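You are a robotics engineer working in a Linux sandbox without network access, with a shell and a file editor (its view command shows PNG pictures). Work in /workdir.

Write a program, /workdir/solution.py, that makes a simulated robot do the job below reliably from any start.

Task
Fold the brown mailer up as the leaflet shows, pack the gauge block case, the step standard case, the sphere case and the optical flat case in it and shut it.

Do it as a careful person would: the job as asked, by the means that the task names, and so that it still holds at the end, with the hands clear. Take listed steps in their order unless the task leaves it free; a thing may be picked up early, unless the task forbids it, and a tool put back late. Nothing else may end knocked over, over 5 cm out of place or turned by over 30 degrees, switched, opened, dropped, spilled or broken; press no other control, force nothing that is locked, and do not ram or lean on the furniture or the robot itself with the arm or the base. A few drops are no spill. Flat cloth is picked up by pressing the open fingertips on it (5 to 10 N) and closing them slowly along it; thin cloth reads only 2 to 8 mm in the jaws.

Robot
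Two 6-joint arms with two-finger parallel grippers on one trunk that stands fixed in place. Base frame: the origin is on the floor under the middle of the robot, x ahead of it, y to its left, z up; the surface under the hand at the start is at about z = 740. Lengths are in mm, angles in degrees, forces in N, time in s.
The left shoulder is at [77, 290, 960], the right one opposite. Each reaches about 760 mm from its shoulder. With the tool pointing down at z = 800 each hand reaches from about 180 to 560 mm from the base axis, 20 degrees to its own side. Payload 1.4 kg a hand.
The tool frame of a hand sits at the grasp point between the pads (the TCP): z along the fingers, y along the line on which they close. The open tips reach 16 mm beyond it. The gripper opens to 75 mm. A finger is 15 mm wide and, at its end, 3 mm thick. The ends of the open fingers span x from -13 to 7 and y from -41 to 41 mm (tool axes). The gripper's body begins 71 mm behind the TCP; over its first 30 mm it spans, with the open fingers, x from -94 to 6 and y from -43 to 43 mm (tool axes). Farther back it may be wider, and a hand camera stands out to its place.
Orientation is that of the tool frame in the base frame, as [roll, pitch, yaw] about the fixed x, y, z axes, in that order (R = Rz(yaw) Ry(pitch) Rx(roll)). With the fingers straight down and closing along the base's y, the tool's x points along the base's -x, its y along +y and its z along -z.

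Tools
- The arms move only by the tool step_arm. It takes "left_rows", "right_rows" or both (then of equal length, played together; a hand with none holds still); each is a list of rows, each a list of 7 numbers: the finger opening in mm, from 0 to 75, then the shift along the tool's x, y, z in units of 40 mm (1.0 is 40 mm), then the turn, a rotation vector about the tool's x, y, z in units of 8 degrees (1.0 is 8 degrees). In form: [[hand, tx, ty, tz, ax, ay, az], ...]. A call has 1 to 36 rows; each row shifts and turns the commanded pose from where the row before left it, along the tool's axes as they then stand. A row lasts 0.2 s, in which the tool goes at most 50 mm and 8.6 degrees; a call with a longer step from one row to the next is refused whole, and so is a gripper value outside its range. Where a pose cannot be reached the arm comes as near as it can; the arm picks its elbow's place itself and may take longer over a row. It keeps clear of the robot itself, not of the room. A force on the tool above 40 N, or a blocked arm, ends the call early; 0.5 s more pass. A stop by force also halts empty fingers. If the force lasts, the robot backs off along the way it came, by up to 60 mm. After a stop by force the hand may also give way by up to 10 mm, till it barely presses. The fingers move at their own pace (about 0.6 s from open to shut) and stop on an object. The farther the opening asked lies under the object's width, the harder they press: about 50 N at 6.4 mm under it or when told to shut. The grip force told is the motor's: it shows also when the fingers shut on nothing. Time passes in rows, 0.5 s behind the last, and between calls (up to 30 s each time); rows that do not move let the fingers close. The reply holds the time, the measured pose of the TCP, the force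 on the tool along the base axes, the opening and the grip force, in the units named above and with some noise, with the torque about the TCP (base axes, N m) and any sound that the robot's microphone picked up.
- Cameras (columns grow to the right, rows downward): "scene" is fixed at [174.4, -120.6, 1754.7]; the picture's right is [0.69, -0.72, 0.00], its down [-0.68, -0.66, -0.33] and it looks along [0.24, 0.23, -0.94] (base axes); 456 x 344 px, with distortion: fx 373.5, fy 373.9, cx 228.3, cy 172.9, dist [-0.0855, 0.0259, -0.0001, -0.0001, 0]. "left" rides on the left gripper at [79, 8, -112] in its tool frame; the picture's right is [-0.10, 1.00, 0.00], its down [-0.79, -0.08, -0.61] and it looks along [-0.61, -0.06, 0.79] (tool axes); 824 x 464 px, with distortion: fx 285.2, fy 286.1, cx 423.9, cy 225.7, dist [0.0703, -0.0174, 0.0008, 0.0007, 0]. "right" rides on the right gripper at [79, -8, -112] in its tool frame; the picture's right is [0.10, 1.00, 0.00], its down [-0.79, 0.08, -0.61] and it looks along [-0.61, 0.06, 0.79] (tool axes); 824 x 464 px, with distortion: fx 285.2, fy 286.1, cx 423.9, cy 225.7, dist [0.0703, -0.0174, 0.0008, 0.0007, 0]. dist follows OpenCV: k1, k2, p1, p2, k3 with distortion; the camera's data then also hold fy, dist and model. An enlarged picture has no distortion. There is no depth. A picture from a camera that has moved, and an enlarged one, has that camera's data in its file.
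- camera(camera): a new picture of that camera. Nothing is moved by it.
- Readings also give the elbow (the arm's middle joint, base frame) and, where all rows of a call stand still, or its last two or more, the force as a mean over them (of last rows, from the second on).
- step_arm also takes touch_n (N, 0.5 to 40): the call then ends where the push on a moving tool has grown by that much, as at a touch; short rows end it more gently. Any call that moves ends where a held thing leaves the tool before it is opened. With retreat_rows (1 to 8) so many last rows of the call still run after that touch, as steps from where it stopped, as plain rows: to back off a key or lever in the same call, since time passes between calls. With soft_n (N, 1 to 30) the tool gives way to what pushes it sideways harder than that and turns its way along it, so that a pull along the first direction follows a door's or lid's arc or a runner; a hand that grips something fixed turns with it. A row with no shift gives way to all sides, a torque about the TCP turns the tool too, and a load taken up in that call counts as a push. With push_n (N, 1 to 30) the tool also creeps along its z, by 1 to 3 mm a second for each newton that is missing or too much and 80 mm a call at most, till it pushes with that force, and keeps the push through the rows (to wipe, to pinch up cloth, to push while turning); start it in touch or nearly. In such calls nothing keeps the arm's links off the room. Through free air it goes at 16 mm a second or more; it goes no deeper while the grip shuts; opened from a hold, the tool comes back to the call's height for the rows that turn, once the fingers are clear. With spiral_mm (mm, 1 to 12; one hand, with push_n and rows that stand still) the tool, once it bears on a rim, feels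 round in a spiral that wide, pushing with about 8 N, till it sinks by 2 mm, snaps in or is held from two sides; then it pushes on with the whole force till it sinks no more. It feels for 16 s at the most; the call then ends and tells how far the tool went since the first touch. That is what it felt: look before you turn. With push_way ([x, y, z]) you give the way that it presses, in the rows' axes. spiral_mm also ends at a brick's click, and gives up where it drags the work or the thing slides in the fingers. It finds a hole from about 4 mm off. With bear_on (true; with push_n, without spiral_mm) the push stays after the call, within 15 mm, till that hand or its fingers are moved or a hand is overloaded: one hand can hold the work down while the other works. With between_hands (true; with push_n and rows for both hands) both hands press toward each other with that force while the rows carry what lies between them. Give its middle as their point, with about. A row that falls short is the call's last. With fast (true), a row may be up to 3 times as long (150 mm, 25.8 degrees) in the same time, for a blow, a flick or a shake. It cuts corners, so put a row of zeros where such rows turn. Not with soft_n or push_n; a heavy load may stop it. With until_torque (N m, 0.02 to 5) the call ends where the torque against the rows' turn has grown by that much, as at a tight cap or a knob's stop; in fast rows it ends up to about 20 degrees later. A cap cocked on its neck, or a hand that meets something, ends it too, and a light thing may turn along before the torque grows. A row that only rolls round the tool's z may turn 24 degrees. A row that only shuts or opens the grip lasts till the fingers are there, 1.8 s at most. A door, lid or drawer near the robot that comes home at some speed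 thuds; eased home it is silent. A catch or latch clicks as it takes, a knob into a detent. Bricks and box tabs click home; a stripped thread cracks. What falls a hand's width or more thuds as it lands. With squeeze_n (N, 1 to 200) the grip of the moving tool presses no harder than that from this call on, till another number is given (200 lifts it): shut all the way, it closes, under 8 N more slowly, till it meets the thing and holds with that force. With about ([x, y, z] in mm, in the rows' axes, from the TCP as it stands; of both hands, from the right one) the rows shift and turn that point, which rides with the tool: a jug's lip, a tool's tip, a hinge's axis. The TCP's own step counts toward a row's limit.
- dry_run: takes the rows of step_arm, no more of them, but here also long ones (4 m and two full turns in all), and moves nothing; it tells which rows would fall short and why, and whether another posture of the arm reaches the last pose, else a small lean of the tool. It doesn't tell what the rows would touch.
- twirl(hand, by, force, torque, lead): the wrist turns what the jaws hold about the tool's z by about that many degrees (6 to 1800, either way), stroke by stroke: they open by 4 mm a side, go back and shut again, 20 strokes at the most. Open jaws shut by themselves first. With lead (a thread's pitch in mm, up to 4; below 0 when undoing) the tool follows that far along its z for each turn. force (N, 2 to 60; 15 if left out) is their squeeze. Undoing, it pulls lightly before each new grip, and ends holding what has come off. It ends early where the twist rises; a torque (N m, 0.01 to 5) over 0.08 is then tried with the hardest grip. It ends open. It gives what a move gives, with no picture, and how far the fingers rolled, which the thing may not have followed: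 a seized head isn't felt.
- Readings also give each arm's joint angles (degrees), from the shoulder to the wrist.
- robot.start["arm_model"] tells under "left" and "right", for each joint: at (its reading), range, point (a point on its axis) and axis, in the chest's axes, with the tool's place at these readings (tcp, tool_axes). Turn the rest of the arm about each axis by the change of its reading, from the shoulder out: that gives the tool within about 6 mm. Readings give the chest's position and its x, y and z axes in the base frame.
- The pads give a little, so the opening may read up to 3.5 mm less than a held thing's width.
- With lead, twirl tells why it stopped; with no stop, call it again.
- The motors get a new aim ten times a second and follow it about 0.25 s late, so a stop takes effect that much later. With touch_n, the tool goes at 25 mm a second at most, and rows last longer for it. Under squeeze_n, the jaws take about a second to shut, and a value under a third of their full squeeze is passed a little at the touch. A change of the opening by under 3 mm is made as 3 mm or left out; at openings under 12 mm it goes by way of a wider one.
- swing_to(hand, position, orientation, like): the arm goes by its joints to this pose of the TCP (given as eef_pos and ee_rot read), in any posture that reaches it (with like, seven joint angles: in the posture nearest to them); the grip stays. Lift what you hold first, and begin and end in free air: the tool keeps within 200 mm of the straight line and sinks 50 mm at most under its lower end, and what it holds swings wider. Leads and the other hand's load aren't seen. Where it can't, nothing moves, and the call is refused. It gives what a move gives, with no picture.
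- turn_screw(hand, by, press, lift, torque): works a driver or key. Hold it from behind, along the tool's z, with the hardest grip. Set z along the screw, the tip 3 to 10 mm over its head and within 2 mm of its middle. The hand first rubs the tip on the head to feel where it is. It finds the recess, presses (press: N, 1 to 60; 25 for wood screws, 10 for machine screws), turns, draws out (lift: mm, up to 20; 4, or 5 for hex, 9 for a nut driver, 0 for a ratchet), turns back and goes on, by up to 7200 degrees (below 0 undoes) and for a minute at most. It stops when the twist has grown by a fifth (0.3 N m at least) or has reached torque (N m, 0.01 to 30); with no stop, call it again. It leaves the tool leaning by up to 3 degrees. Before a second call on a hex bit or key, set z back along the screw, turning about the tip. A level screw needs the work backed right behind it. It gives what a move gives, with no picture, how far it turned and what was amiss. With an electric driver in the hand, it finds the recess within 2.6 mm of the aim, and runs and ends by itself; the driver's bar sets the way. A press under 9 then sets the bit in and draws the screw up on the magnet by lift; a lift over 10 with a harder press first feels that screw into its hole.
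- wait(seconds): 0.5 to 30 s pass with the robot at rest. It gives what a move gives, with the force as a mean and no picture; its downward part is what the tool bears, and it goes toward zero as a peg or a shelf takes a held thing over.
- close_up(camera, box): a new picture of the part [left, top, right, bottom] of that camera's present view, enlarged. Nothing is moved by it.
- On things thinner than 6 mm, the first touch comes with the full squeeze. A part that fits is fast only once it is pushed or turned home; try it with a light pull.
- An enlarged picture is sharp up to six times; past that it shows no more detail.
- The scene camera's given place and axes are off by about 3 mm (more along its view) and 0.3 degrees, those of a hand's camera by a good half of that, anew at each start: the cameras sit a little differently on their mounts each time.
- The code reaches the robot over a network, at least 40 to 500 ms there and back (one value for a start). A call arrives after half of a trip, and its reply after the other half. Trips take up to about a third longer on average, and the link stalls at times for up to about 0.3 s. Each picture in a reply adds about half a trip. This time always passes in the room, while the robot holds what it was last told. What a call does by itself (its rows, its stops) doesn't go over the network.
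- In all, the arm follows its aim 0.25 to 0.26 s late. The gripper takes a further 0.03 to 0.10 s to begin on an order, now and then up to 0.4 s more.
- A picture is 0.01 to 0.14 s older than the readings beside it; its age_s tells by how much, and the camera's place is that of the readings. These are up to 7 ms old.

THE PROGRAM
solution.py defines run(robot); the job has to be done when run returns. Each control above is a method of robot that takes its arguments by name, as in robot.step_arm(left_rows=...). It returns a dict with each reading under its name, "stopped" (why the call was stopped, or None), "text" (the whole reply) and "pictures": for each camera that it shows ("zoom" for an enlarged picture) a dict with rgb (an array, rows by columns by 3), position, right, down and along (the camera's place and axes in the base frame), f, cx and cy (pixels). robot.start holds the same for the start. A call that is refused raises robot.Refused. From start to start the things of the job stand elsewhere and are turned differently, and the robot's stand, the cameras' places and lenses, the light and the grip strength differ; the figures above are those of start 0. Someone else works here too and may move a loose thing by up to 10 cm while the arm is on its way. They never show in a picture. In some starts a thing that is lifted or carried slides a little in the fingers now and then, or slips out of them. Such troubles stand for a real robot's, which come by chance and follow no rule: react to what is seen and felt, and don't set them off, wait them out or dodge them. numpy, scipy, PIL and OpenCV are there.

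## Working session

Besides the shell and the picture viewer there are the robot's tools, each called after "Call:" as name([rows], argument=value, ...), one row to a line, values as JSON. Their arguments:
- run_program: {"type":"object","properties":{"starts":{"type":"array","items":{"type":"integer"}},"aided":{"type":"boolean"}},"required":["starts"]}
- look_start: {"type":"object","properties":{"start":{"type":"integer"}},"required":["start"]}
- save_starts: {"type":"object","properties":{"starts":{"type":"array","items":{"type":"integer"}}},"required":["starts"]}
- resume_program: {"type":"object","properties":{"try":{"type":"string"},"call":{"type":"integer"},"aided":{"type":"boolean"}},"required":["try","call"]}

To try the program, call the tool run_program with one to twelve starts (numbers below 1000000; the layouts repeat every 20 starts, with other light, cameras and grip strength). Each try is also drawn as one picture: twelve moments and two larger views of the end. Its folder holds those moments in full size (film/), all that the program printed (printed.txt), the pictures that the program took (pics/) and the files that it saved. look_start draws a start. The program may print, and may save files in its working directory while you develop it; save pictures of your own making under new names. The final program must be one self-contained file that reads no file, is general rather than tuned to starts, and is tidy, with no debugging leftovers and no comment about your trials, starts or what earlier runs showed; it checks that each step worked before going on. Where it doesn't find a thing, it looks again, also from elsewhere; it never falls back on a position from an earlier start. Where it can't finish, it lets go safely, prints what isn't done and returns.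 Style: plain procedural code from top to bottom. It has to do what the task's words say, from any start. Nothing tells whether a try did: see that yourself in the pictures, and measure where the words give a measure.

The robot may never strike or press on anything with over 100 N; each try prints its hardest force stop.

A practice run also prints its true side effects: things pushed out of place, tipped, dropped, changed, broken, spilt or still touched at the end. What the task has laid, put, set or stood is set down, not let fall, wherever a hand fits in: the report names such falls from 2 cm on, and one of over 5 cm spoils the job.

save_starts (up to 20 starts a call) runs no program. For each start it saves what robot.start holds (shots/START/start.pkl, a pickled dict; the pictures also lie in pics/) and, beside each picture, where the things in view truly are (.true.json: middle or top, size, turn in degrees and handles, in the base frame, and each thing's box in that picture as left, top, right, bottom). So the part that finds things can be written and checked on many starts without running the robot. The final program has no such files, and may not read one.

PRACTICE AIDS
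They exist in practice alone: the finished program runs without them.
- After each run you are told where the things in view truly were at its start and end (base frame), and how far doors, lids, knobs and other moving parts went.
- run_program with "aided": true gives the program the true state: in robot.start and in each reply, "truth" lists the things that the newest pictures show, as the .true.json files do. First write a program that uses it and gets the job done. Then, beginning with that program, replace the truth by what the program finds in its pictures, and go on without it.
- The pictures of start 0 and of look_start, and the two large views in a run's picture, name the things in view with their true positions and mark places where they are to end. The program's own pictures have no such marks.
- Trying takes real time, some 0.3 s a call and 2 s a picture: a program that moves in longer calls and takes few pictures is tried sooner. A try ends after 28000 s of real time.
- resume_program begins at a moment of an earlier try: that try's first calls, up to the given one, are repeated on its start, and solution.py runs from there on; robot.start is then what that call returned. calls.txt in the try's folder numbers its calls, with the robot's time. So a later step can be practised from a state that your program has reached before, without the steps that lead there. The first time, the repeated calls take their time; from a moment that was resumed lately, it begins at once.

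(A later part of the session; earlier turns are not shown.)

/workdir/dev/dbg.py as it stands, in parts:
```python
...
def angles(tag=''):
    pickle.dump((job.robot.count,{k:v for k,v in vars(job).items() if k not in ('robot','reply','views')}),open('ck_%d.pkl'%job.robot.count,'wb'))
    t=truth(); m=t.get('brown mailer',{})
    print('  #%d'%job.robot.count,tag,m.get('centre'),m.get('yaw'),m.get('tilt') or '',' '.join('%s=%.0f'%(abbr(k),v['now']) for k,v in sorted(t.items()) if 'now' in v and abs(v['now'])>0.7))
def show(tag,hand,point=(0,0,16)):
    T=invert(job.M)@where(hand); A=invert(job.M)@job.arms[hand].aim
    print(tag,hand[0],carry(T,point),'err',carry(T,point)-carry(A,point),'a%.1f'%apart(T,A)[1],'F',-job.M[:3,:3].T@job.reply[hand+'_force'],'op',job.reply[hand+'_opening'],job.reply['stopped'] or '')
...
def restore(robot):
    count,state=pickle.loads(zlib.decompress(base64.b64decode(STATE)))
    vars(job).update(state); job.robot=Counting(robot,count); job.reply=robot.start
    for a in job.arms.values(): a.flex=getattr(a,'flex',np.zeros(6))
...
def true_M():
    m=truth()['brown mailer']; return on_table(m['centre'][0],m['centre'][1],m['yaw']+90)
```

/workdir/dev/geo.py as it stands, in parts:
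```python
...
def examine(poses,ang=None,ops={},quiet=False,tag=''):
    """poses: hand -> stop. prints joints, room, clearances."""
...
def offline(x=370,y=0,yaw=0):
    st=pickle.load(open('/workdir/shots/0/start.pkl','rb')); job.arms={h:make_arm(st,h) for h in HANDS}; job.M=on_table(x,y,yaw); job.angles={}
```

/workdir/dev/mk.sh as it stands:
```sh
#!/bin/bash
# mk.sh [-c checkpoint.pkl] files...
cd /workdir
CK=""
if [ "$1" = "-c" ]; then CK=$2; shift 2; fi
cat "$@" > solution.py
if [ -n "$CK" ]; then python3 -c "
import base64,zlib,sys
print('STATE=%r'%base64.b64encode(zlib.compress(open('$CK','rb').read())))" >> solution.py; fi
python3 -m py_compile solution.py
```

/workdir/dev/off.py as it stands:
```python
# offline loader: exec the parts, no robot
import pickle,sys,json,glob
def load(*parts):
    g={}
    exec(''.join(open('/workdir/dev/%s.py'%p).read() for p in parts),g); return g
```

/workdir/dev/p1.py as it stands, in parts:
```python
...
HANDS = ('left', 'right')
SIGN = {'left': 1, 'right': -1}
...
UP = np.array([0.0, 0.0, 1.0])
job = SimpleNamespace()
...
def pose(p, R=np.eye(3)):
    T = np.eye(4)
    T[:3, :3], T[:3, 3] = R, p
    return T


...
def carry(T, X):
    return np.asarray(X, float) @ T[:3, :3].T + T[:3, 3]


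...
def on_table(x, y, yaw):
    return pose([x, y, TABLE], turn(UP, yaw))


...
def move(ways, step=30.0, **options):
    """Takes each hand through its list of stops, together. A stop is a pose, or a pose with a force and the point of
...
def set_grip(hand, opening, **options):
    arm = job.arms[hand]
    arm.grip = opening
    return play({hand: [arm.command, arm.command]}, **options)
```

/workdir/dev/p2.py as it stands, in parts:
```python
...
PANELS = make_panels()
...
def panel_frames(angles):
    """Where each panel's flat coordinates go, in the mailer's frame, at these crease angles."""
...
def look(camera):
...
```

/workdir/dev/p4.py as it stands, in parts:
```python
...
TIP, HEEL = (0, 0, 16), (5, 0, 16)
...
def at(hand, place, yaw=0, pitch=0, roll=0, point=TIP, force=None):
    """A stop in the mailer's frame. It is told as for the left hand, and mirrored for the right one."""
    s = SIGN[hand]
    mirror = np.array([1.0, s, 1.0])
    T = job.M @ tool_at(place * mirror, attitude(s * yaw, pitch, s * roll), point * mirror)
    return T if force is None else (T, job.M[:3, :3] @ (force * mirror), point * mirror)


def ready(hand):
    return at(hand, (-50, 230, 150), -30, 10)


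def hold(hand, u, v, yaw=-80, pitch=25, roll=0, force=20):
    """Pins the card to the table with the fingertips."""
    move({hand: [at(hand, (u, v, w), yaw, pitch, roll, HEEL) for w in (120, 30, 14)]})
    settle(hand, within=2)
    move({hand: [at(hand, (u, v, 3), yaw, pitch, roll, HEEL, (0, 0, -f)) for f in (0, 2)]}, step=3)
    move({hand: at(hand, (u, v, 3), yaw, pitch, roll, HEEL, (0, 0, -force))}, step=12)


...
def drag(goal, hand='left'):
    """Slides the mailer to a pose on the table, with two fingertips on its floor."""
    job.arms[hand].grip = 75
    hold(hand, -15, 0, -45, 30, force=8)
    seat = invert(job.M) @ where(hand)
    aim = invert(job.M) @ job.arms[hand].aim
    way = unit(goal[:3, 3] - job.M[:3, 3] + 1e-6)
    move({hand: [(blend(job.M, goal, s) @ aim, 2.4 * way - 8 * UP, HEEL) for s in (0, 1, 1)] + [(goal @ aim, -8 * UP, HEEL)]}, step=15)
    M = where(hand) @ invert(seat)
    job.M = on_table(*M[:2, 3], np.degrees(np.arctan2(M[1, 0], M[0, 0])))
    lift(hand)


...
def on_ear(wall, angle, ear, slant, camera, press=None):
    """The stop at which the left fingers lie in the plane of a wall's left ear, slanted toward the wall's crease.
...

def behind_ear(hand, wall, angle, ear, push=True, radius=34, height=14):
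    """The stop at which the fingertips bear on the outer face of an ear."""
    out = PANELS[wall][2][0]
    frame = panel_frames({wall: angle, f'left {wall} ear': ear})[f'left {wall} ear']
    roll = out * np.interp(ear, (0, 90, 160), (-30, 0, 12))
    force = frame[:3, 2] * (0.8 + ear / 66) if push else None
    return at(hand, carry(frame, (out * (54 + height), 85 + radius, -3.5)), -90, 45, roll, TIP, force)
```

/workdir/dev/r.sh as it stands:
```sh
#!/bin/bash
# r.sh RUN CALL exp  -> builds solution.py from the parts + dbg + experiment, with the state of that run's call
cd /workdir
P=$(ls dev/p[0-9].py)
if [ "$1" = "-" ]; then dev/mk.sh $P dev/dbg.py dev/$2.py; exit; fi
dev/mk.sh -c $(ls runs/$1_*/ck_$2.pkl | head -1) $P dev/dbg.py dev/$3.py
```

```bash
cd /workdir; python3 - <<'E'
s=open('/workdir/dev/p4.py').read()
s=s[:s.index("def behind_ear")]+'''def behind_ear(hand, wall, angle, ear, push=True):
    """The stop at which the fingertips bear on the outer face of an ear."""
    out = PANELS[wall][2][0]
    frame = panel_frames({wall: angle, f'left {wall} ear': ear})[f'left {wall} ear']
    radius, height, pitch, roll = [np.interp(ear, (0, 45, 90, 160), values) for values in
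                                   ((40, 38, 35, 34), (26, 24, 18, 14), (58, 58, 50, 45), (-20, 5, 12, 16))]
    force = frame[:3, 2] * (0.8 + ear / 66) if push else None
    return at(hand, carry(frame, (out * (54 + height), 85 + radius, -3.5)), -90, pitch, out * roll, TIP, force)
'''
open('/workdir/dev/p4.py','w').write(s)
E
cat > /tmp/a.py <<'E'
import sys; sys.path.insert(0,'/workdir/dev')
from off import *; globals().update(load('p1','p2','p4','dbg','geo'))
offline(400,0,0)
for wall,wing in (('back',0),('back',-17),('front',0)):
    for g in (-15,0,22,45,67,90,130,165):
        ang={'back':73,'front':75,'left %s ear'%wall:g,'left wing':wing}
        examine({'left':behind_ear('left',wall,74,g)},ang,{'right':60},tag='%s %d'%(wall,g))
E
python3 /tmp/a.py
```

```text
back -15 l q[6, 64, 66, 61, 30, -79] room 26 off 5/2 tab -3 x 443 {'left back ear': 0, 'left wing': 7} |
back 0 l q[5, 61, 71, 60, 30, -80] room 27 off 5/2 tab -0 x 433 {'left back ear': -1} |
back 22 l q[6, 48, 94, 36, 31, -78] room 28 off 7/3 tab 7 x 407 {'left back ear': 0, 'left wing': 7} |
back 45 l q[8, 39, 113, 11, 33, -75] room 30 off 9/3 tab 10 x 379 {'left back ear': 0} |
back 67 l q[12, 35, 119, 3, 39, -71] room 35 off 11/3 tab 19 x 362 {'left back ear': 0} |
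back 90 l q[16, 32, 123, -4, 45, -67] room 41 off 14/3 tab 27 x 350 {'left back ear': 3} |
back 130 l q[21, 33, 122, -8, 51, -63] room 48 off 23/4 tab 28 x 349 {'left back ear': 5} |
back 165 l q[23, 36, 118, -9, 54, -62] room 52 off 29/5 tab 22 x 361 {'back': 11, 'left back ear': 6, 'left wing': 1} |
back -15 l q[6, 64, 66, 61, 30, -79] room 26 off 5/2 tab -3 x 443 {'left back ear': 0, 'left wing': 10} |
back 0 l q[5, 61, 71, 60, 30, -80] room 27 off 5/2 tab -0 x 433 {'left back ear': -1, 'left wing': 11} |
back 22 l q[6, 48, 94, 36, 31, -78] room 28 off 7/3 tab 7 x 407 {'left back ear': 0} |
back 45 l q[8, 39, 113, 11, 33, -75] room 30 off 9/3 tab 10 x 379 {'left back ear': 0} |
back 67 l q[12, 35, 119, 3, 39, -71] room 35 off 11/3 tab 19 x 362 {'left back ear': 0} |
back 90 l q[16, 32, 123, -4, 45, -67] room 41 off 14/3 tab 27 x 350 {'left back ear': 3} |
back 130 l q[21, 33, 122, -8, 51, -63] room 48 off 23/4 tab 28 x 349 {'left back ear': 5} |
back 165 l q[23, 36, 118, -9, 54, -62] room 52 off 29/5 tab 22 x 361 {'back': 11, 'left back ear': 6, 'left wing': 10} |
front -15 l q[12, 25, 156, -36, 37, -71] room 19 off 10/1 tab -3 x 234 {'left front ear': 0} |
front 0 l q[11, 24, 154, -32, 36, -73] room 21 off 12/1 tab -0 x 243 {'left front ear': 0} |
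front 22 l q[9, 26, 140, -8, 34, -73] room 32 off 14/2 tab 7 x 283 {'left front ear': 0} |
front 45 l q[10, 32, 125, 13, 32, -72] room 29 off 14/2 tab 10 x 317 {'left front ear': 0} |
front 67 l q[12, 34, 119, 19, 35, -69] room 32 off 14/2 tab 19 x 329 {'left front ear': 1} |
front 90 l q[16, 37, 112, 24, 39, -65] room 35 off 13/3 tab 27 x 337 {'left front ear': 3} |
front 130 l q[20, 38, 109, 25, 41, -60] room 37 off 13/4 tab 28 x 330 {'left front ear': 5} |
front 165 l q[23, 39, 110, 23, 43, -56] room 39 off 21/6 tab 22 x 308 {'front': 10, 'left front ear': 5} |
```

```bash
cd /workdir; python3 - <<'E'
s=open('/workdir/dev/p4.py').read()
s=s.replace("((40, 38, 35, 34), (26, 24, 18, 14), (58, 58, 50, 45), (-20, 5, 12, 16))","((40, 38, 35, 34), (31, 26, 18, 14), (56, 56, 50, 45), (-20, 5, 12, 22))")
s=s.replace("""    job.arms[hand].grip = 75
    hold(hand, -15, 0, -45, 30, force=8)""","""    job.arms[hand].grip = 60
    hold(hand, 0, 0, -90, 25, force=8)""")
s=s.replace("""    move({hand: [at(hand, (u, v, w), yaw, pitch, roll, HEEL) for w in (120, 30, 14)]})""","""    move({hand: [at(hand, (u, v, w), yaw, pitch, roll, HEEL) for w in (90, 30, 14)]})""")
s=s.replace("return at(hand, (-50, 230, 150), -30, 10)","return at(hand, (-40, 200, 130), -70, 20)")
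s+='''

def fold_ear(hand, wall, angle):
    job.arms[hand].grip = 0
    first = behind_ear(hand, wall, angle, -18, False)
    side = job.M[:3, 1] * SIGN[hand]
    move({hand: [pose(first[:3, 3] + 50 * side + 70 * UP, first[:3, :3]), pose(first[:3, 3] + 35 * side + 5 * UP, first[:3, :3]), first]})
    for ears in ((0, 22, 45), (67, 90), (110, 130), (150,), (165,), (175, 175)):
        move({hand: [behind_ear(hand, wall, angle, ear) for ear in ears]}, step=15); show(str(ears), hand); angles()
    move({hand: [behind_ear(hand, wall, angle, ear, ear > 120) for ear in (150, 130, 110, 90, 70)]}, step=20)
    last = job.arms[hand].aim
    move({hand: pose(last[:3, 3] + 50 * side + 70 * UP, last[:3, :3])})
'''
open('/workdir/dev/p4.py','w').write(s)
E
cat > dev/e15.py <<'E'
def run(robot):
    restore(robot)
    job.M=true_M()
    move({h:ready(h) for h in HANDS})
    drag(on_table(397,10,1)); angles('dragged')
    move({'left':ready('left')}); look('left')
    job.M=true_M()
    job.arms['right'].grip=60
    hold('right',0,35,-90,25,force=18); look('left'); angles('held')
    for wall in ('front','back'):
        fold_ear('left',wall,74); look('left'); angles(wall)
E
dev/r.sh 029 167 e15
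```

```text
(no output)
```

Call:
resume_program(try="029_start0", call=167, aided=true)

```text
start 0: the program ran to its end; ended at 348 s after 38 calls; force stops 0; side effects: cal box is still touched; picture: runs/030_start0/film.png
truly, at the start (base frame, mm): brown mailer middle [403.0, 18.0, 741.0], turned -92.0 degrees; gauge block case middle [297.0, 298.0, 750.0], turned -86.0 degrees; brown mailer inside top [407.0, 18.0, 743.0], turned -92.0 degrees; step standard case middle [411.0, 315.0, 749.0], turned 153.0 degrees; sphere case middle [566.0, -237.0, 752.0], turned 96.0 degrees; optical flat case middle [372.0, -298.0, 749.0], turned -82.0 degrees; brown mailer right front ear middle [317.0, -87.0, 741.0], turned to -0.0 degrees (shut 90.0, open 0.0); brown mailer right wall top middle [397.0, -132.0, 741.0], turned to 0.0 degrees (shut 90.0, open 0.0); brown mailer right inner wall middle [395.0, -163.0, 741.0], turned to 0.0 degrees (shut 90.0, open 0.0); brown mailer right outer wall middle [398.0, -99.0, 741.0], turned to -0.0 degrees (shut 90.0, open 0.0); brown mailer left front ear middle [326.0, 130.0, 741.0], turned to -0.0 degrees (shut 90.0, open 0.0); brown mailer front wall middle [321.0, 22.0, 741.0], turned to 0.0 degrees (shut 90.0, open 0.0); brown mailer left outer wall middle [408.0, 136.0, 741.0], turned to -0.0 degrees (shut 90.0, open 0.0); brown mailer left wall top middle [410.0, 168.0, 741.0], turned to 0.0 degrees (shut 90.0, open 0.0); brown mailer left inner wall middle [411.0, 200.0, 741.0], turned to 0.0 degrees (shut 90.0, open 0.0); brown mailer right back ear middle [480.0, -94.0, 741.0], turned to 0.0 degrees (shut 90.0, open 0.0)
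truly, at the end (base frame, mm): brown mailer middle [397.0, -2.0, 741.0], turned -96.0 degrees; gauge block case middle [297.0, 298.0, 750.0], turned -86.0 degrees; brown mailer inside top [401.0, -3.0, 743.0], turned -96.0 degrees; step standard case middle [411.0, 315.0, 749.0], turned 153.0 degrees; sphere case middle [566.0, -237.0, 752.0], turned 96.0 degrees; optical flat case middle [372.0, -298.0, 749.0], turned -82.0 degrees; brown mailer front wall middle [329.0, 5.0, 766.0], turned to 60.0 degrees (shut 90.0, open 0.0); brown mailer right outer wall middle [384.0, -119.0, 741.0], turned to 0.0 degrees (shut 90.0, open 0.0); brown mailer back wall middle [465.0, -10.0, 767.0], turned to 59.9 degrees (shut 90.0, open 0.0); brown mailer right front ear middle [317.0, -103.0, 765.0], turned to -1.3 degrees (shut 90.0, open 0.0); brown mailer right back ear middle [454.0, -118.0, 764.0], turned to -5.2 degrees (shut 90.0, open 0.0); brown mailer left back ear middle [453.0, 75.0, 777.0], turned to 93.4 degrees (shut 90.0, open 0.0); brown mailer left lid wing middle [521.0, 82.0, 835.0], turned to -12.1 degrees (shut 90.0, open 0.0); brown mailer left wall top middle [413.0, 147.0, 742.0], turned to 0.1 degrees (shut 90.0, open 0.0); brown mailer right wall top middle [380.0, -151.0, 742.0], turned to 0.2 degrees (shut 90.0, open 0.0); brown mailer left inner wall middle [416.0, 178.0, 742.0], turned to 0.0 degrees (shut 90.0, open 0.0)
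truly, parts that move: brown mailer right front ear turns from 90 (shut) to 0 (open) degrees: -0 at the start, -1.4 to 0.5 on the way, -1.3 at the end; brown mailer right wall top turns from 90 (shut) to 0 (open) degrees: 0 at the start, 0 to 0.3 on the way, 0.2 at the end; brown mailer right inner wall turns from 90 (shut) to 0 (open) degrees: 0 at the start, 0 to 0.1 on the way, 0.1 at the end; brown mailer right outer wall turns from 90 (shut) to 0 (open) degrees: -0 at the start, -0.1 to -0 on the way, 0 at the end; brown mailer left front ear turns from 90 (shut) to 0 (open) degrees: -0 at the start, -8.5 to 172 on the way, 95.8 at the end; brown mailer front wall turns from 90 (shut) to 0 (open) degrees: 0 at the start, 0 to 138.5 on the way, 60 at the end; brown mailer left outer wall turns from 90 (shut) to 0 (open) degrees: -0 at the start, -0 to 1.4 on the way, 0 at the end; brown mailer left wall top turns from 90 (shut) to 0 (open) degrees: 0 at the start, 0 to 0.1 on the way, 0.1 at the end
6.4] err [-1.5  0.6  3.5] a0.7 F [ 2.7 -0.4  1.9] op 0.0 
  #187  [396.0, -2.0, 741.0] -96.0  back=72 front=83 Lbaear=3 Lfrear=40 Rbaear=-5 Rfrear=-1
(67, 90) l [-27.1  87.   31.5] err [-1.8 -3.   3. ] a0.5 F [ 2.3 -0.4 -1.2] op 0.0 
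  #188  [396.0, -2.0, 741.0] -96.0  back=72 front=74 Lbaear=3 Lfrear=100 Rbaear=-5 Rfrear=-1
(110, 130) l [-39.3  62.8  26.5] err [-9.4 -3.9  1.7] a1.4 F [-1.6 -1.2  0. ] op 0.0 
  #189  [396.0, -2.0, 741.0] -96.0  back=72 front=67 Lbaear=3 Lfrear=142 Rbaear=-5 Rfrear=-1
(150,) l [-49.8  57.   22.7] err [-12.3  -0.9   1.3] a1.9 F [ 0.4 -0.3  0. ] op 0.0 
  #190  [396.0, -2.0, 741.0] -96.0  back=72 front=65 Lbaear=3 Lfrear=168 Rbaear=-5 Rfrear=-1
(165,) l [-54.3  54.   21.4] err [-9.6  0.5  2.7] a1.7 F [-1.8 -1.4  0. ] op 0.0 
  #191  [396.0, -2.0, 741.0] -96.0  back=72 front=55 Lbaear=3 Lfrear=172 Rbaear=-5 Rfrear=-1
(175, 175) l [-57.9  53.9  20.1] err [-7.6  2.3  3. ] a1.6 F [-2.3 -0.6 -0.9] op 0.0 
  #192  [396.0, -2.0, 741.0] -96.0  back=72 front=42 Lbaear=3 Lfrear=172 Rbaear=-5 Rfrear=-1
  #195 front [396.0, -2.0, 741.0] -96.0  back=72 front=60 Lfrear=96 Rbaear=-5 Rfrear=-1
NOTE 196 left hand out of reach, approached as far as the arm can : row 6 (row 6: joint 4 at its end (1 is at the shoulder); short by 7.0 mm and 1.0 degrees)
(0, 22, 45) l [ 38.9 112.1  32.6] err [ 0.1 -3.3 -0.4] a2.0 F [-2.1 -2.1  1.5] op 0.0 
  #197  [397.0, -2.0, 741.0] -96.0  back=83 front=60 Lbaear=51 Lfrear=96 Lwin=-12 Rbaear=-5
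(67, 90) l [27.2 84.3 30.4] err [ 1.9 -5.7  2. ] a3.1 F [ 1.1 -0.7 -0.4] op 0.0 
  #198  [397.0, -2.0, 741.0] -96.0  back=76 front=60 Lbaear=103 Lfrear=96 Lwin=-12 Rbaear=-5 Rfrear=-1
(110, 130) l [41.6 59.4 36.2] err [11.7 -7.3 11.4] a5.6 F [-0.6  0.   0.3] op 0.0 
  #199  [397.0, -2.0, 741.0] -96.0  back=66 front=60 Lbaear=140 Lfrear=96 Lwin=-12 Rbaear=-5 Rfrear=-1
(150,) l [52.4 55.1 33.1] err [15.  -2.8 11.7] a6.2 F [ 1.6 -1.9 -0.9] op 0.0 
  #200  [397.0, -2.0, 741.0] -96.0  back=62 front=60 Lbaear=158 Lfrear=96 Lwin=-12 lid=-2 Rbaear=-5 Rfrear=-1
(165,) l [61.1 54.2 29.2] err [16.4  0.8 10.4] a6.2 F [ 3.5 -1.5 -1.6] op 0.0 
  #201  [397.0, -2.0, 741.0] -96.0  back=58 front=60 Lbaear=172 Lfrear=96 Lwin=-12 lid=-2 Rbaear=-5 Rfrear=-1
(175, 175) l [65.9 53.7 27.5] err [15.7  2.2 10.3] a5.7 F [ 2.1  0.4 -0.4] op 0.0 
  #202  [397.0, -2.0, 741.0] -96.0  back=47 front=60 Lbaear=172 Lfrear=96 Lwin=-12 lid=-2 Rbaear=-5 Rfrear=-1
  #205 back [397.0, -2.0, 741.0] -96.0  back=60 front=60 Lbaear=93 Lwin=-12 Rbaear=-5 Rfrear=-1
```

```bash
cd /workdir; cat > dev/e16.py <<'E'
def run(robot):
    restore(robot)
    f=lambda ths:move({'left':[on_ear('front',th,np.interp(th,(27,90,150),(30,0,-14)),28,1,np.interp(th,(21,150),(5,8))) for th in ths]})
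    job.robot.wait(seconds=30); angles('waited')
    f((130,115,100,90)); angles()
    set_grip('left',50); angles('open'); job.robot.wait(seconds=20); angles('later')
E
dev/r.sh 029 161 e16
```

```text
(no output)
```

Call:
resume_program(try="029_start0", call=161, aided=true)

```text
start 0: the program ran to its end; ended at 334 s after 4 calls; force stops 0; side effects: cal box left side is still touched; picture: runs/031_start0/film.png
truly, at the start (base frame, mm): brown mailer middle [403.0, 18.0, 741.0], turned -92.0 degrees; gauge block case middle [297.0, 298.0, 750.0], turned -86.0 degrees; brown mailer inside top [407.0, 18.0, 743.0], turned -92.0 degrees; step standard case middle [411.0, 315.0, 749.0], turned 153.0 degrees; sphere case middle [566.0, -237.0, 752.0], turned 96.0 degrees; optical flat case middle [372.0, -298.0, 749.0], turned -82.0 degrees; brown mailer right front ear middle [317.0, -87.0, 741.0], turned to -0.0 degrees (shut 90.0, open 0.0); brown mailer right wall top middle [397.0, -132.0, 741.0], turned to 0.0 degrees (shut 90.0, open 0.0); brown mailer right inner wall middle [395.0, -163.0, 741.0], turned to 0.0 degrees (shut 90.0, open 0.0); brown mailer right outer wall middle [398.0, -99.0, 741.0], turned to -0.0 degrees (shut 90.0, open 0.0); brown mailer left front ear middle [326.0, 130.0, 741.0], turned to -0.0 degrees (shut 90.0, open 0.0); brown mailer front wall middle [321.0, 22.0, 741.0], turned to 0.0 degrees (shut 90.0, open 0.0); brown mailer left outer wall middle [408.0, 136.0, 741.0], turned to -0.0 degrees (shut 90.0, open 0.0); brown mailer left wall top middle [410.0, 168.0, 741.0], turned to 0.0 degrees (shut 90.0, open 0.0); brown mailer left inner wall middle [411.0, 200.0, 741.0], turned to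 0.0 degrees (shut 90.0, open 0.0); brown mailer right back ear middle [480.0, -94.0, 741.0], turned to 0.0 degrees (shut 90.0, open 0.0)
truly, at the end (base frame, mm): brown mailer middle [414.0, -53.0, 741.0], turned -92.0 degrees; gauge block case middle [297.0, 298.0, 750.0], turned -86.0 degrees; brown mailer inside top [418.0, -53.0, 743.0], turned -92.0 degrees; step standard case middle [411.0, 315.0, 749.0], turned 153.0 degrees; sphere case middle [566.0, -237.0, 752.0], turned 96.0 degrees; optical flat case middle [372.0, -298.0, 749.0], turned -82.0 degrees; brown mailer left front ear middle [362.0, 58.0, 769.0], turned to 2.5 degrees (shut 90.0, open 0.0); brown mailer left wall top middle [420.0, 97.0, 742.0], turned to 0.1 degrees (shut 90.0, open 0.0); brown mailer left outer wall middle [419.0, 64.0, 741.0], turned to -0.0 degrees (shut 90.0, open 0.0); brown mailer left inner wall middle [422.0, 128.0, 742.0], turned to 0.0 degrees (shut 90.0, open 0.0); brown mailer left back ear middle [479.0, 53.0, 768.0], turned to 3.0 degrees (shut 90.0, open 0.0); brown mailer front wall middle [356.0, -51.0, 770.0], turned to 82.4 degrees (shut 90.0, open 0.0); brown mailer right inner wall middle [407.0, -235.0, 742.0], turned to 0.1 degrees (shut 90.0, open 0.0); brown mailer right front ear middle [351.0, -159.0, 769.0], turned to -1.3 degrees (shut 90.0, open 0.0); brown mailer right wall top middle [408.0, -203.0, 742.0], turned to 0.3 degrees (shut 90.0, open 0.0); brown mailer left lid wing middle [510.0, 40.0, 846.0], turned to -16.5 degrees (shut 90.0, open 0.0)
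truly, parts that move: brown mailer right front ear turns from 90 (shut) to 0 (open) degrees: -0 at the start, -1.3 to 0.5 on the way, -1.3 at the end; brown mailer right wall top turns from 90 (shut) to 0 (open) degrees: 0 at the start, 0 to 0.3 on the way, 0.3 at the end; brown mailer right inner wall turns from 90 (shut) to 0 (open) degrees: 0 at the start, 0 to 0.1 on the way, 0.1 at the end; brown mailer right outer wall turns from 90 (shut) to 0 (open) degrees: -0 at the start, -0 to -0 on the way, 0 at the end; brown mailer left front ear turns from 90 (shut) to 0 (open) degrees: -0 at the start, -8.5 to 55.6 on the way, 2.5 at the end; brown mailer front wall turns from 90 (shut) to 0 (open) degrees: 0 at the start, 0 to 138.4 on the way, 82.4 at the end; brown mailer left outer wall turns from 90 (shut) to 0 (open) degrees: -0 at the start, -0 to 1.4 on the way, -0 at the end; brown mailer left wall top turns from 90 (shut) to 0 (open) degrees: 0 at the start, 0 to 0.1 on the way, 0.1 at the end
  #162 waited [413.0, -54.0, 741.0] -93.0  back=73 front=138 Lbaear=3 Lfrear=-8 Lout=1 Lwin=-16
  #163  [414.0, -53.0, 743.0] -92.0 1 back=73 front=89 Lbaear=3 Lfrear=2 Lout=1 Lwin=-16 Rfrear=-1
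  #164 open [414.0, -53.0, 741.0] -92.0  front=82 Lbaear=3 Lfrear=2 Lwin=-16 Rfrear=-1
  #165 later [414.0, -53.0, 741.0] -92.0  front=82 Lbaear=3 Lfrear=2 Lwin=-16 Rfrear=-1
```

```bash
cd /workdir; ls; ls dev; cat dev/r.sh
```

```text
__pycache__
dev
pics
runs
shots
solution.py
start0
calib1.py
calib2.py
calib3.py
calib_fit.pkl
card.py
colors.py
dbg.py
e1.py
e10.py
e11.py
e12.py
e13.py
e14.py
e15.py
e16.py
e2.py
e3.py
e4.py
e5.py
e6.py
e7.py
e7b.py
e8.py
e9.py
geo.py
gripview.py
kin.py
lib0.py
mk.sh
mosaic.py
off.py
p1.py
p2.py
p4.py
r.sh
tile.py
#!/bin/bash
# r.sh RUN CALL exp  -> builds solution.py from the parts + dbg + experiment, with the state of that run's call
cd /workdir
P=$(ls dev/p[0-9].py)
if [ "$1" = "-" ]; then dev/mk.sh $P dev/dbg.py dev/$2.py; exit; fi
dev/mk.sh -c $(ls runs/$1_*/ck_$2.pkl | head -1) $P dev/dbg.py dev/$3.py
```

```bash
cd /workdir; cat dev/p1.py
```

```text
"""Folds the brown mailer, packs the four cases in it and shuts it.

Frames: the world is the base frame with the table top at z = TABLE. The mailer's frame lies on the table under the
middle of its floor: u runs toward the lid, v to the left and w up. Lengths are in mm and angles in degrees.
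"""
from types import SimpleNamespace

import cv2
import numpy as np
from scipy.optimize import least_squares
from scipy.spatial.transform import Rotation

TABLE = 740.0
HANDS = ('left', 'right')
SIGN = {'left': 1, 'right': -1}
OTHER = {'left': 'right', 'right': 'left'}
UP = np.array([0.0, 0.0, 1.0])

job = SimpleNamespace()


class Unfinished(Exception):
    """A step did not work, and the job cannot go on."""


# ---------------------------------------------------------------- poses

def unit(v):
    v = np.asarray(v, float)
    return v / np.linalg.norm(v)


def pose(p, R=np.eye(3)):
    T = np.eye(4)
    T[:3, :3], T[:3, 3] = R, p
    return T


def invert(T):
    return pose(-T[:3, :3].T @ T[:3, 3], T[:3, :3].T)


def turn(axis, degrees):
    x, y, z = axis
    c, s = np.cos(np.radians(degrees)), np.sin(np.radians(degrees))
    k = 1 - c
    return np.array([[c + x * x * k, x * y * k - z * s, x * z * k + y * s],
                     [y * x * k + z * s, c + y * y * k, y * z * k - x * s],
                     [z * x * k - y * s, z * y * k + x * s, c + z * z * k]])


def turn_of(vector):
    """The rotation of a rotation vector in degrees."""
    return cv2.Rodrigues(np.radians(np.asarray(vector, float)))[0]


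def vector_of(R):
    return np.degrees(Rotation.from_matrix(R).as_rotvec())


def carry(T, X):
    return np.asarray(X, float) @ T[:3, :3].T + T[:3, 3]


def nudge(T, d):
    """T shifted and turned a little along its own axes."""
    return T @ pose(d[:3], turn_of(d[3:]))


def blend(A, B, s):
    return pose(A[:3, 3] * (1 - s) + B[:3, 3] * s, A[:3, :3] @ turn_of(vector_of(A[:3, :3].T @ B[:3, :3]) * s))


def apart(A, B):
    return np.linalg.norm(A[:3, 3] - B[:3, 3]), np.linalg.norm(vector_of(A[:3, :3].T @ B[:3, :3]))


def on_table(x, y, yaw):
    return pose([x, y, TABLE], turn(UP, yaw))


def attitude(yaw=0.0, pitch=0.0, roll=0.0):
    """Fingers down; pitch points them away from the camera's side, roll toward the tool's +y."""
    return turn(UP, yaw) @ turn((1, 0, 0), roll) @ turn((0, 1, 0), -pitch) @ np.diag([-1.0, 1.0, -1.0])


def tool_at(place, R, point=(0, 0, 16)):
    """The tool pose that puts a point of the tool at a place."""
    return pose(np.asarray(place, float) - R @ np.asarray(point, float), R)


# ---------------------------------------------------------------- arms

JOINTS = [0, 1, 3, 4, 5, 6]
STIFFNESS = np.radians([80.0, 80.0, 80.0, 10.0, 10.0, 10.0])     # N m a degree
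FRICTION_LAG = np.array([0.1, 0.32, 0.19, 0.15, 0.25, 0.2])      # degrees
# The ways in which an arm differs from its readings: joint zeros, tool mount, base mount and sag under its weight.
USUAL_ERRORS = np.r_[np.zeros(16), 1.3, 0.0, 0.067, 0.0, 0.5, 0.72]
ERROR_SPREAD = np.r_[1, 1, 1, 2, 2, 2, 2, 2, 2, 0.4, 0.4, 1, 5, 5, 3, 0.5, 0.7, 1.2, 0.015, 0.02, 0.12, 0.15]


def make_arm(start, hand):
    model, chest = start['arm_model'][hand], np.array(start['chest position'])
    U, _, V = np.linalg.svd(np.array(model['tool_axes']).T)
    arm = SimpleNamespace(
        at=np.array(model['at'])[JOINTS], limits=np.array(model['range'])[JOINTS],
        points=np.array(model['point'])[JOINTS] + chest, axes=np.array([unit(model['axis'][j]) for j in JOINTS]),
        tool=pose(np.array(model['tcp']) + chest, U @ V), errors=USUAL_ERRORS.copy(), bias=np.zeros(6),
        lag=np.zeros(6), fix=np.eye(4), grip=start[hand + '_opening'], command=read_pose(start, hand),
        load=np.zeros(6), flex=np.zeros(6), views=[])
    arm.q = solve(arm, arm.command, arm.at)[0]
    arm.aim = true_pose(arm, arm.q)
    return arm


def read_pose(reply, hand):
    return pose(reply[hand + '_eef_pos'], Rotation.from_euler('xyz', reply[hand + '_ee_rot'], degrees=True).as_matrix())


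def chain(arm, q):
    """The tool's pose as the motors tell it, with every joint's axis and a point on it."""
    R, p, axes, points = np.eye(3), np.zeros(3), [], []
    for axis, point, angle in zip(arm.axes, arm.points, q - arm.at):
        axes.append(R @ axis)
        points.append(R @ point + p)
        Q = turn(axis, angle)
        R, p = R @ Q, p + R @ (point - Q @ point)
    return pose(p, R) @ arm.tool, np.array(axes), np.array(points)


def jacobian(axes, points, place):
    return np.vstack([np.cross(axes, place - points).T, axes.T])


def weight_torques(arm, q):
    T, axes, points = chain(arm, q)
    centres = np.array([points[0], points[1:3].mean(0), points[2:4].mean(0), points[4], points[5],
                        carry(T, [-44, 0, -85])])
    masses = np.array([0, 1.2, 1.0, 0.45, 0.35, 0.7])
    beyond = np.cumsum(masses[::-1])[::-1, None]
    levers = np.cumsum((centres * masses[:, None])[::-1], 0)[::-1] - points * beyond
    return (levers[:, 0] * axes[:, 1] - levers[:, 1] * axes[:, 0]) * 0.00981


def true_pose(arm, q, errors=None, torques=None):
    """Where the tool truly is at these joint readings."""
    e = arm.errors if errors is None else errors
    torques = weight_torques(arm, q) if torques is None else torques
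    T = nudge(chain(arm, q + e[:6] + np.r_[0, e[18:22], 0] * torques)[0], e[6:12])
    middle = pose([400, 0, TABLE])
    return invert(nudge(middle, e[12:18]) @ invert(middle)) @ T


def solve(arm, T, q):
    """Joint readings for a pose as the motors tell it, and how far they fall short."""
    scale = np.array([1, 1, 1, 150, 150, 150.0])
    for _ in range(40):
        F, axes, points = chain(arm, q)
        miss = np.r_[T[:3, 3] - F[:3, 3], np.radians(vector_of(T[:3, :3] @ F[:3, :3].T))] * scale
        if np.abs(miss).max() < 0.03:
            break
        J = jacobian(axes, points, F[:3, 3]) * scale[:, None]
        step = np.degrees(np.linalg.solve(J.T @ J + 25 * np.eye(6), J.T @ miss))
        q = np.clip(q + step * min(1, 25 / np.abs(step).max()), *arm.limits.T)
    return q, np.linalg.norm(miss)


def solve_true(arm, T, q):
    """Joint readings at which the tool truly lies at T, and how far they fall short."""
    goal = invert(arm.fix) @ T
    for _ in range(3):
        before = q
        q, short = solve(arm, goal @ invert(true_pose(arm, q)) @ chain(arm, q)[0], q)
        if np.abs(q - before).max() < 3:
            break
    return q, short


def room_in_joints(hand, T):
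    """How many degrees the joints have left at a pose; below zero where it is out of reach."""
    arm = job.arms[hand]
    q, short = solve_true(arm, T, np.array([25.0, 45, 80, 45, 90, 0]))
    return -short if short > 0.5 else min((q - arm.limits[:, 0]).min(), (arm.limits[:, 1] - q).min(), q[2] - 12)


def joints_now(hand):
    return solve(job.arms[hand], read_pose(job.reply, hand), np.array(job.reply[hand + '_joint angles'])[JOINTS])[0]


def where(hand):
    arm = job.arms[hand]
    return arm.fix @ true_pose(arm, joints_now(hand) - arm.flex)


def command_for(arm, T, load):
    """Moves the arm's plan on to T. Gives the pose to command so that it gets there, pressing with the load."""
    q = solve_true(arm, T, arm.q)[0]
    arm.lag = np.clip(arm.lag + (q - arm.q) / 0.5, -1, 1)
    arm.q, arm.aim = q, T
    _, axes, points = chain(arm, q)
    push = jacobian(axes, points, carry(T, load[3:]))[:3].T @ load[:3] / 1000
    arm.flex = push * np.r_[0, arm.errors[18:22], 0]
    return chain(arm, np.clip(q + arm.bias + arm.lag * FRICTION_LAG + push / STIFFNESS + arm.flex, *arm.limits.T))[0]


def row_between(A, B, grip):
    D = invert(A) @ B
    return [float(x) for x in np.r_[grip, D[:3, 3] / 40, vector_of(D[:3, :3]) / 8]]


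def move(ways, step=30.0, **options):
    """Takes each hand through its list of stops, together. A stop is a pose, or a pose with a force and the point of
    the tool that is to exert it. Tells whether the hands got through without being stopped."""
    ways = {hand: way if isinstance(way, list) else [way] for hand, way in ways.items()}
    commands = {hand: [job.arms[hand].command] for hand in ways}
    for i in range(max(map(len, ways.values()))):
        legs = {}
        for hand, way in ways.items():
            arm, stop = job.arms[hand], way[min(i, len(way) - 1)]
            T, load = (stop[0], np.r_[stop[1], stop[2]]) if isinstance(stop, tuple) else (stop, np.r_[0, 0, 0, arm.load[3:]])
            legs[hand] = arm.aim, T, np.r_[arm.load[:3], arm.load[3:] if arm.load[:3].any() else load[3:]], load
            arm.load = load
        count = 1
        for A, B, before, after in legs.values():
            far, turned = apart(A, B)
            count = max(count, int(np.ceil(max(far / step, turned / min(6.5, step / 2), np.linalg.norm(after[:3] - before[:3]) / min(5, step / 3)))))
        for hand, (A, B, before, after) in legs.items():
            for s in np.arange(1, count + 1) / count:
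                commands[hand].append(command_for(job.arms[hand], blend(A, B, s), before + (after - before) * s))
    return play(commands, **options)


def play(commands, **options):
    """Sends the commanded poses as rows, cut to the length that a row may have."""
    hands = list(commands)
    poses = [[commands[hand][0] for hand in hands]]
    for i in range(1, len(commands[hands[0]])):
        pairs = [commands[hand][i - 1:i + 1] for hand in hands]
        count = int(max(max(apart(A, B)[0] / 48, apart(A, B)[1] / 8.3) for A, B in pairs)) + 1
        poses += [[blend(A, B, s) for A, B in pairs] for s in np.arange(1, count + 1) / count]
    for first in range(0, len(poses) - 1, 36):
        part = poses[first:first + 37]
        rows = {hand + '_rows': [row_between(a[k], b[k], job.arms[hand].grip) for a, b in zip(part, part[1:])]
                for k, hand in enumerate(hands)}
        job.reply = job.robot.step_arm(**rows, **options)
        for k, hand in enumerate(hands):
            job.arms[hand].command = part[-1][k]
        if job.reply['stopped'] or any('out of reach' in key for key in job.reply):
            for hand in hands:
                arm = job.arms[hand]
                arm.load, arm.flex = np.zeros(6), np.zeros(6)
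                arm.command, arm.q, arm.aim = read_pose(job.reply, hand), joints_now(hand), where(hand)
            return False
    return True


def settle(*hands, within=0.8):
    """Works off what hands in free air lag behind their aims."""
    for _ in range(4):
        off = [hand for hand in hands if apart(where(hand), job.arms[hand].aim)[0] > within]
        if not off:
            break
        for hand in off:
            arm = job.arms[hand]
            arm.bias = np.clip(arm.bias + arm.q + arm.flex - joints_now(hand), -3, 3)
        move({hand: job.arms[hand].aim for hand in off})


def set_grip(hand, opening, **options):
    arm = job.arms[hand]
    arm.grip = opening
    return play({hand: [arm.command, arm.command]}, **options)
```

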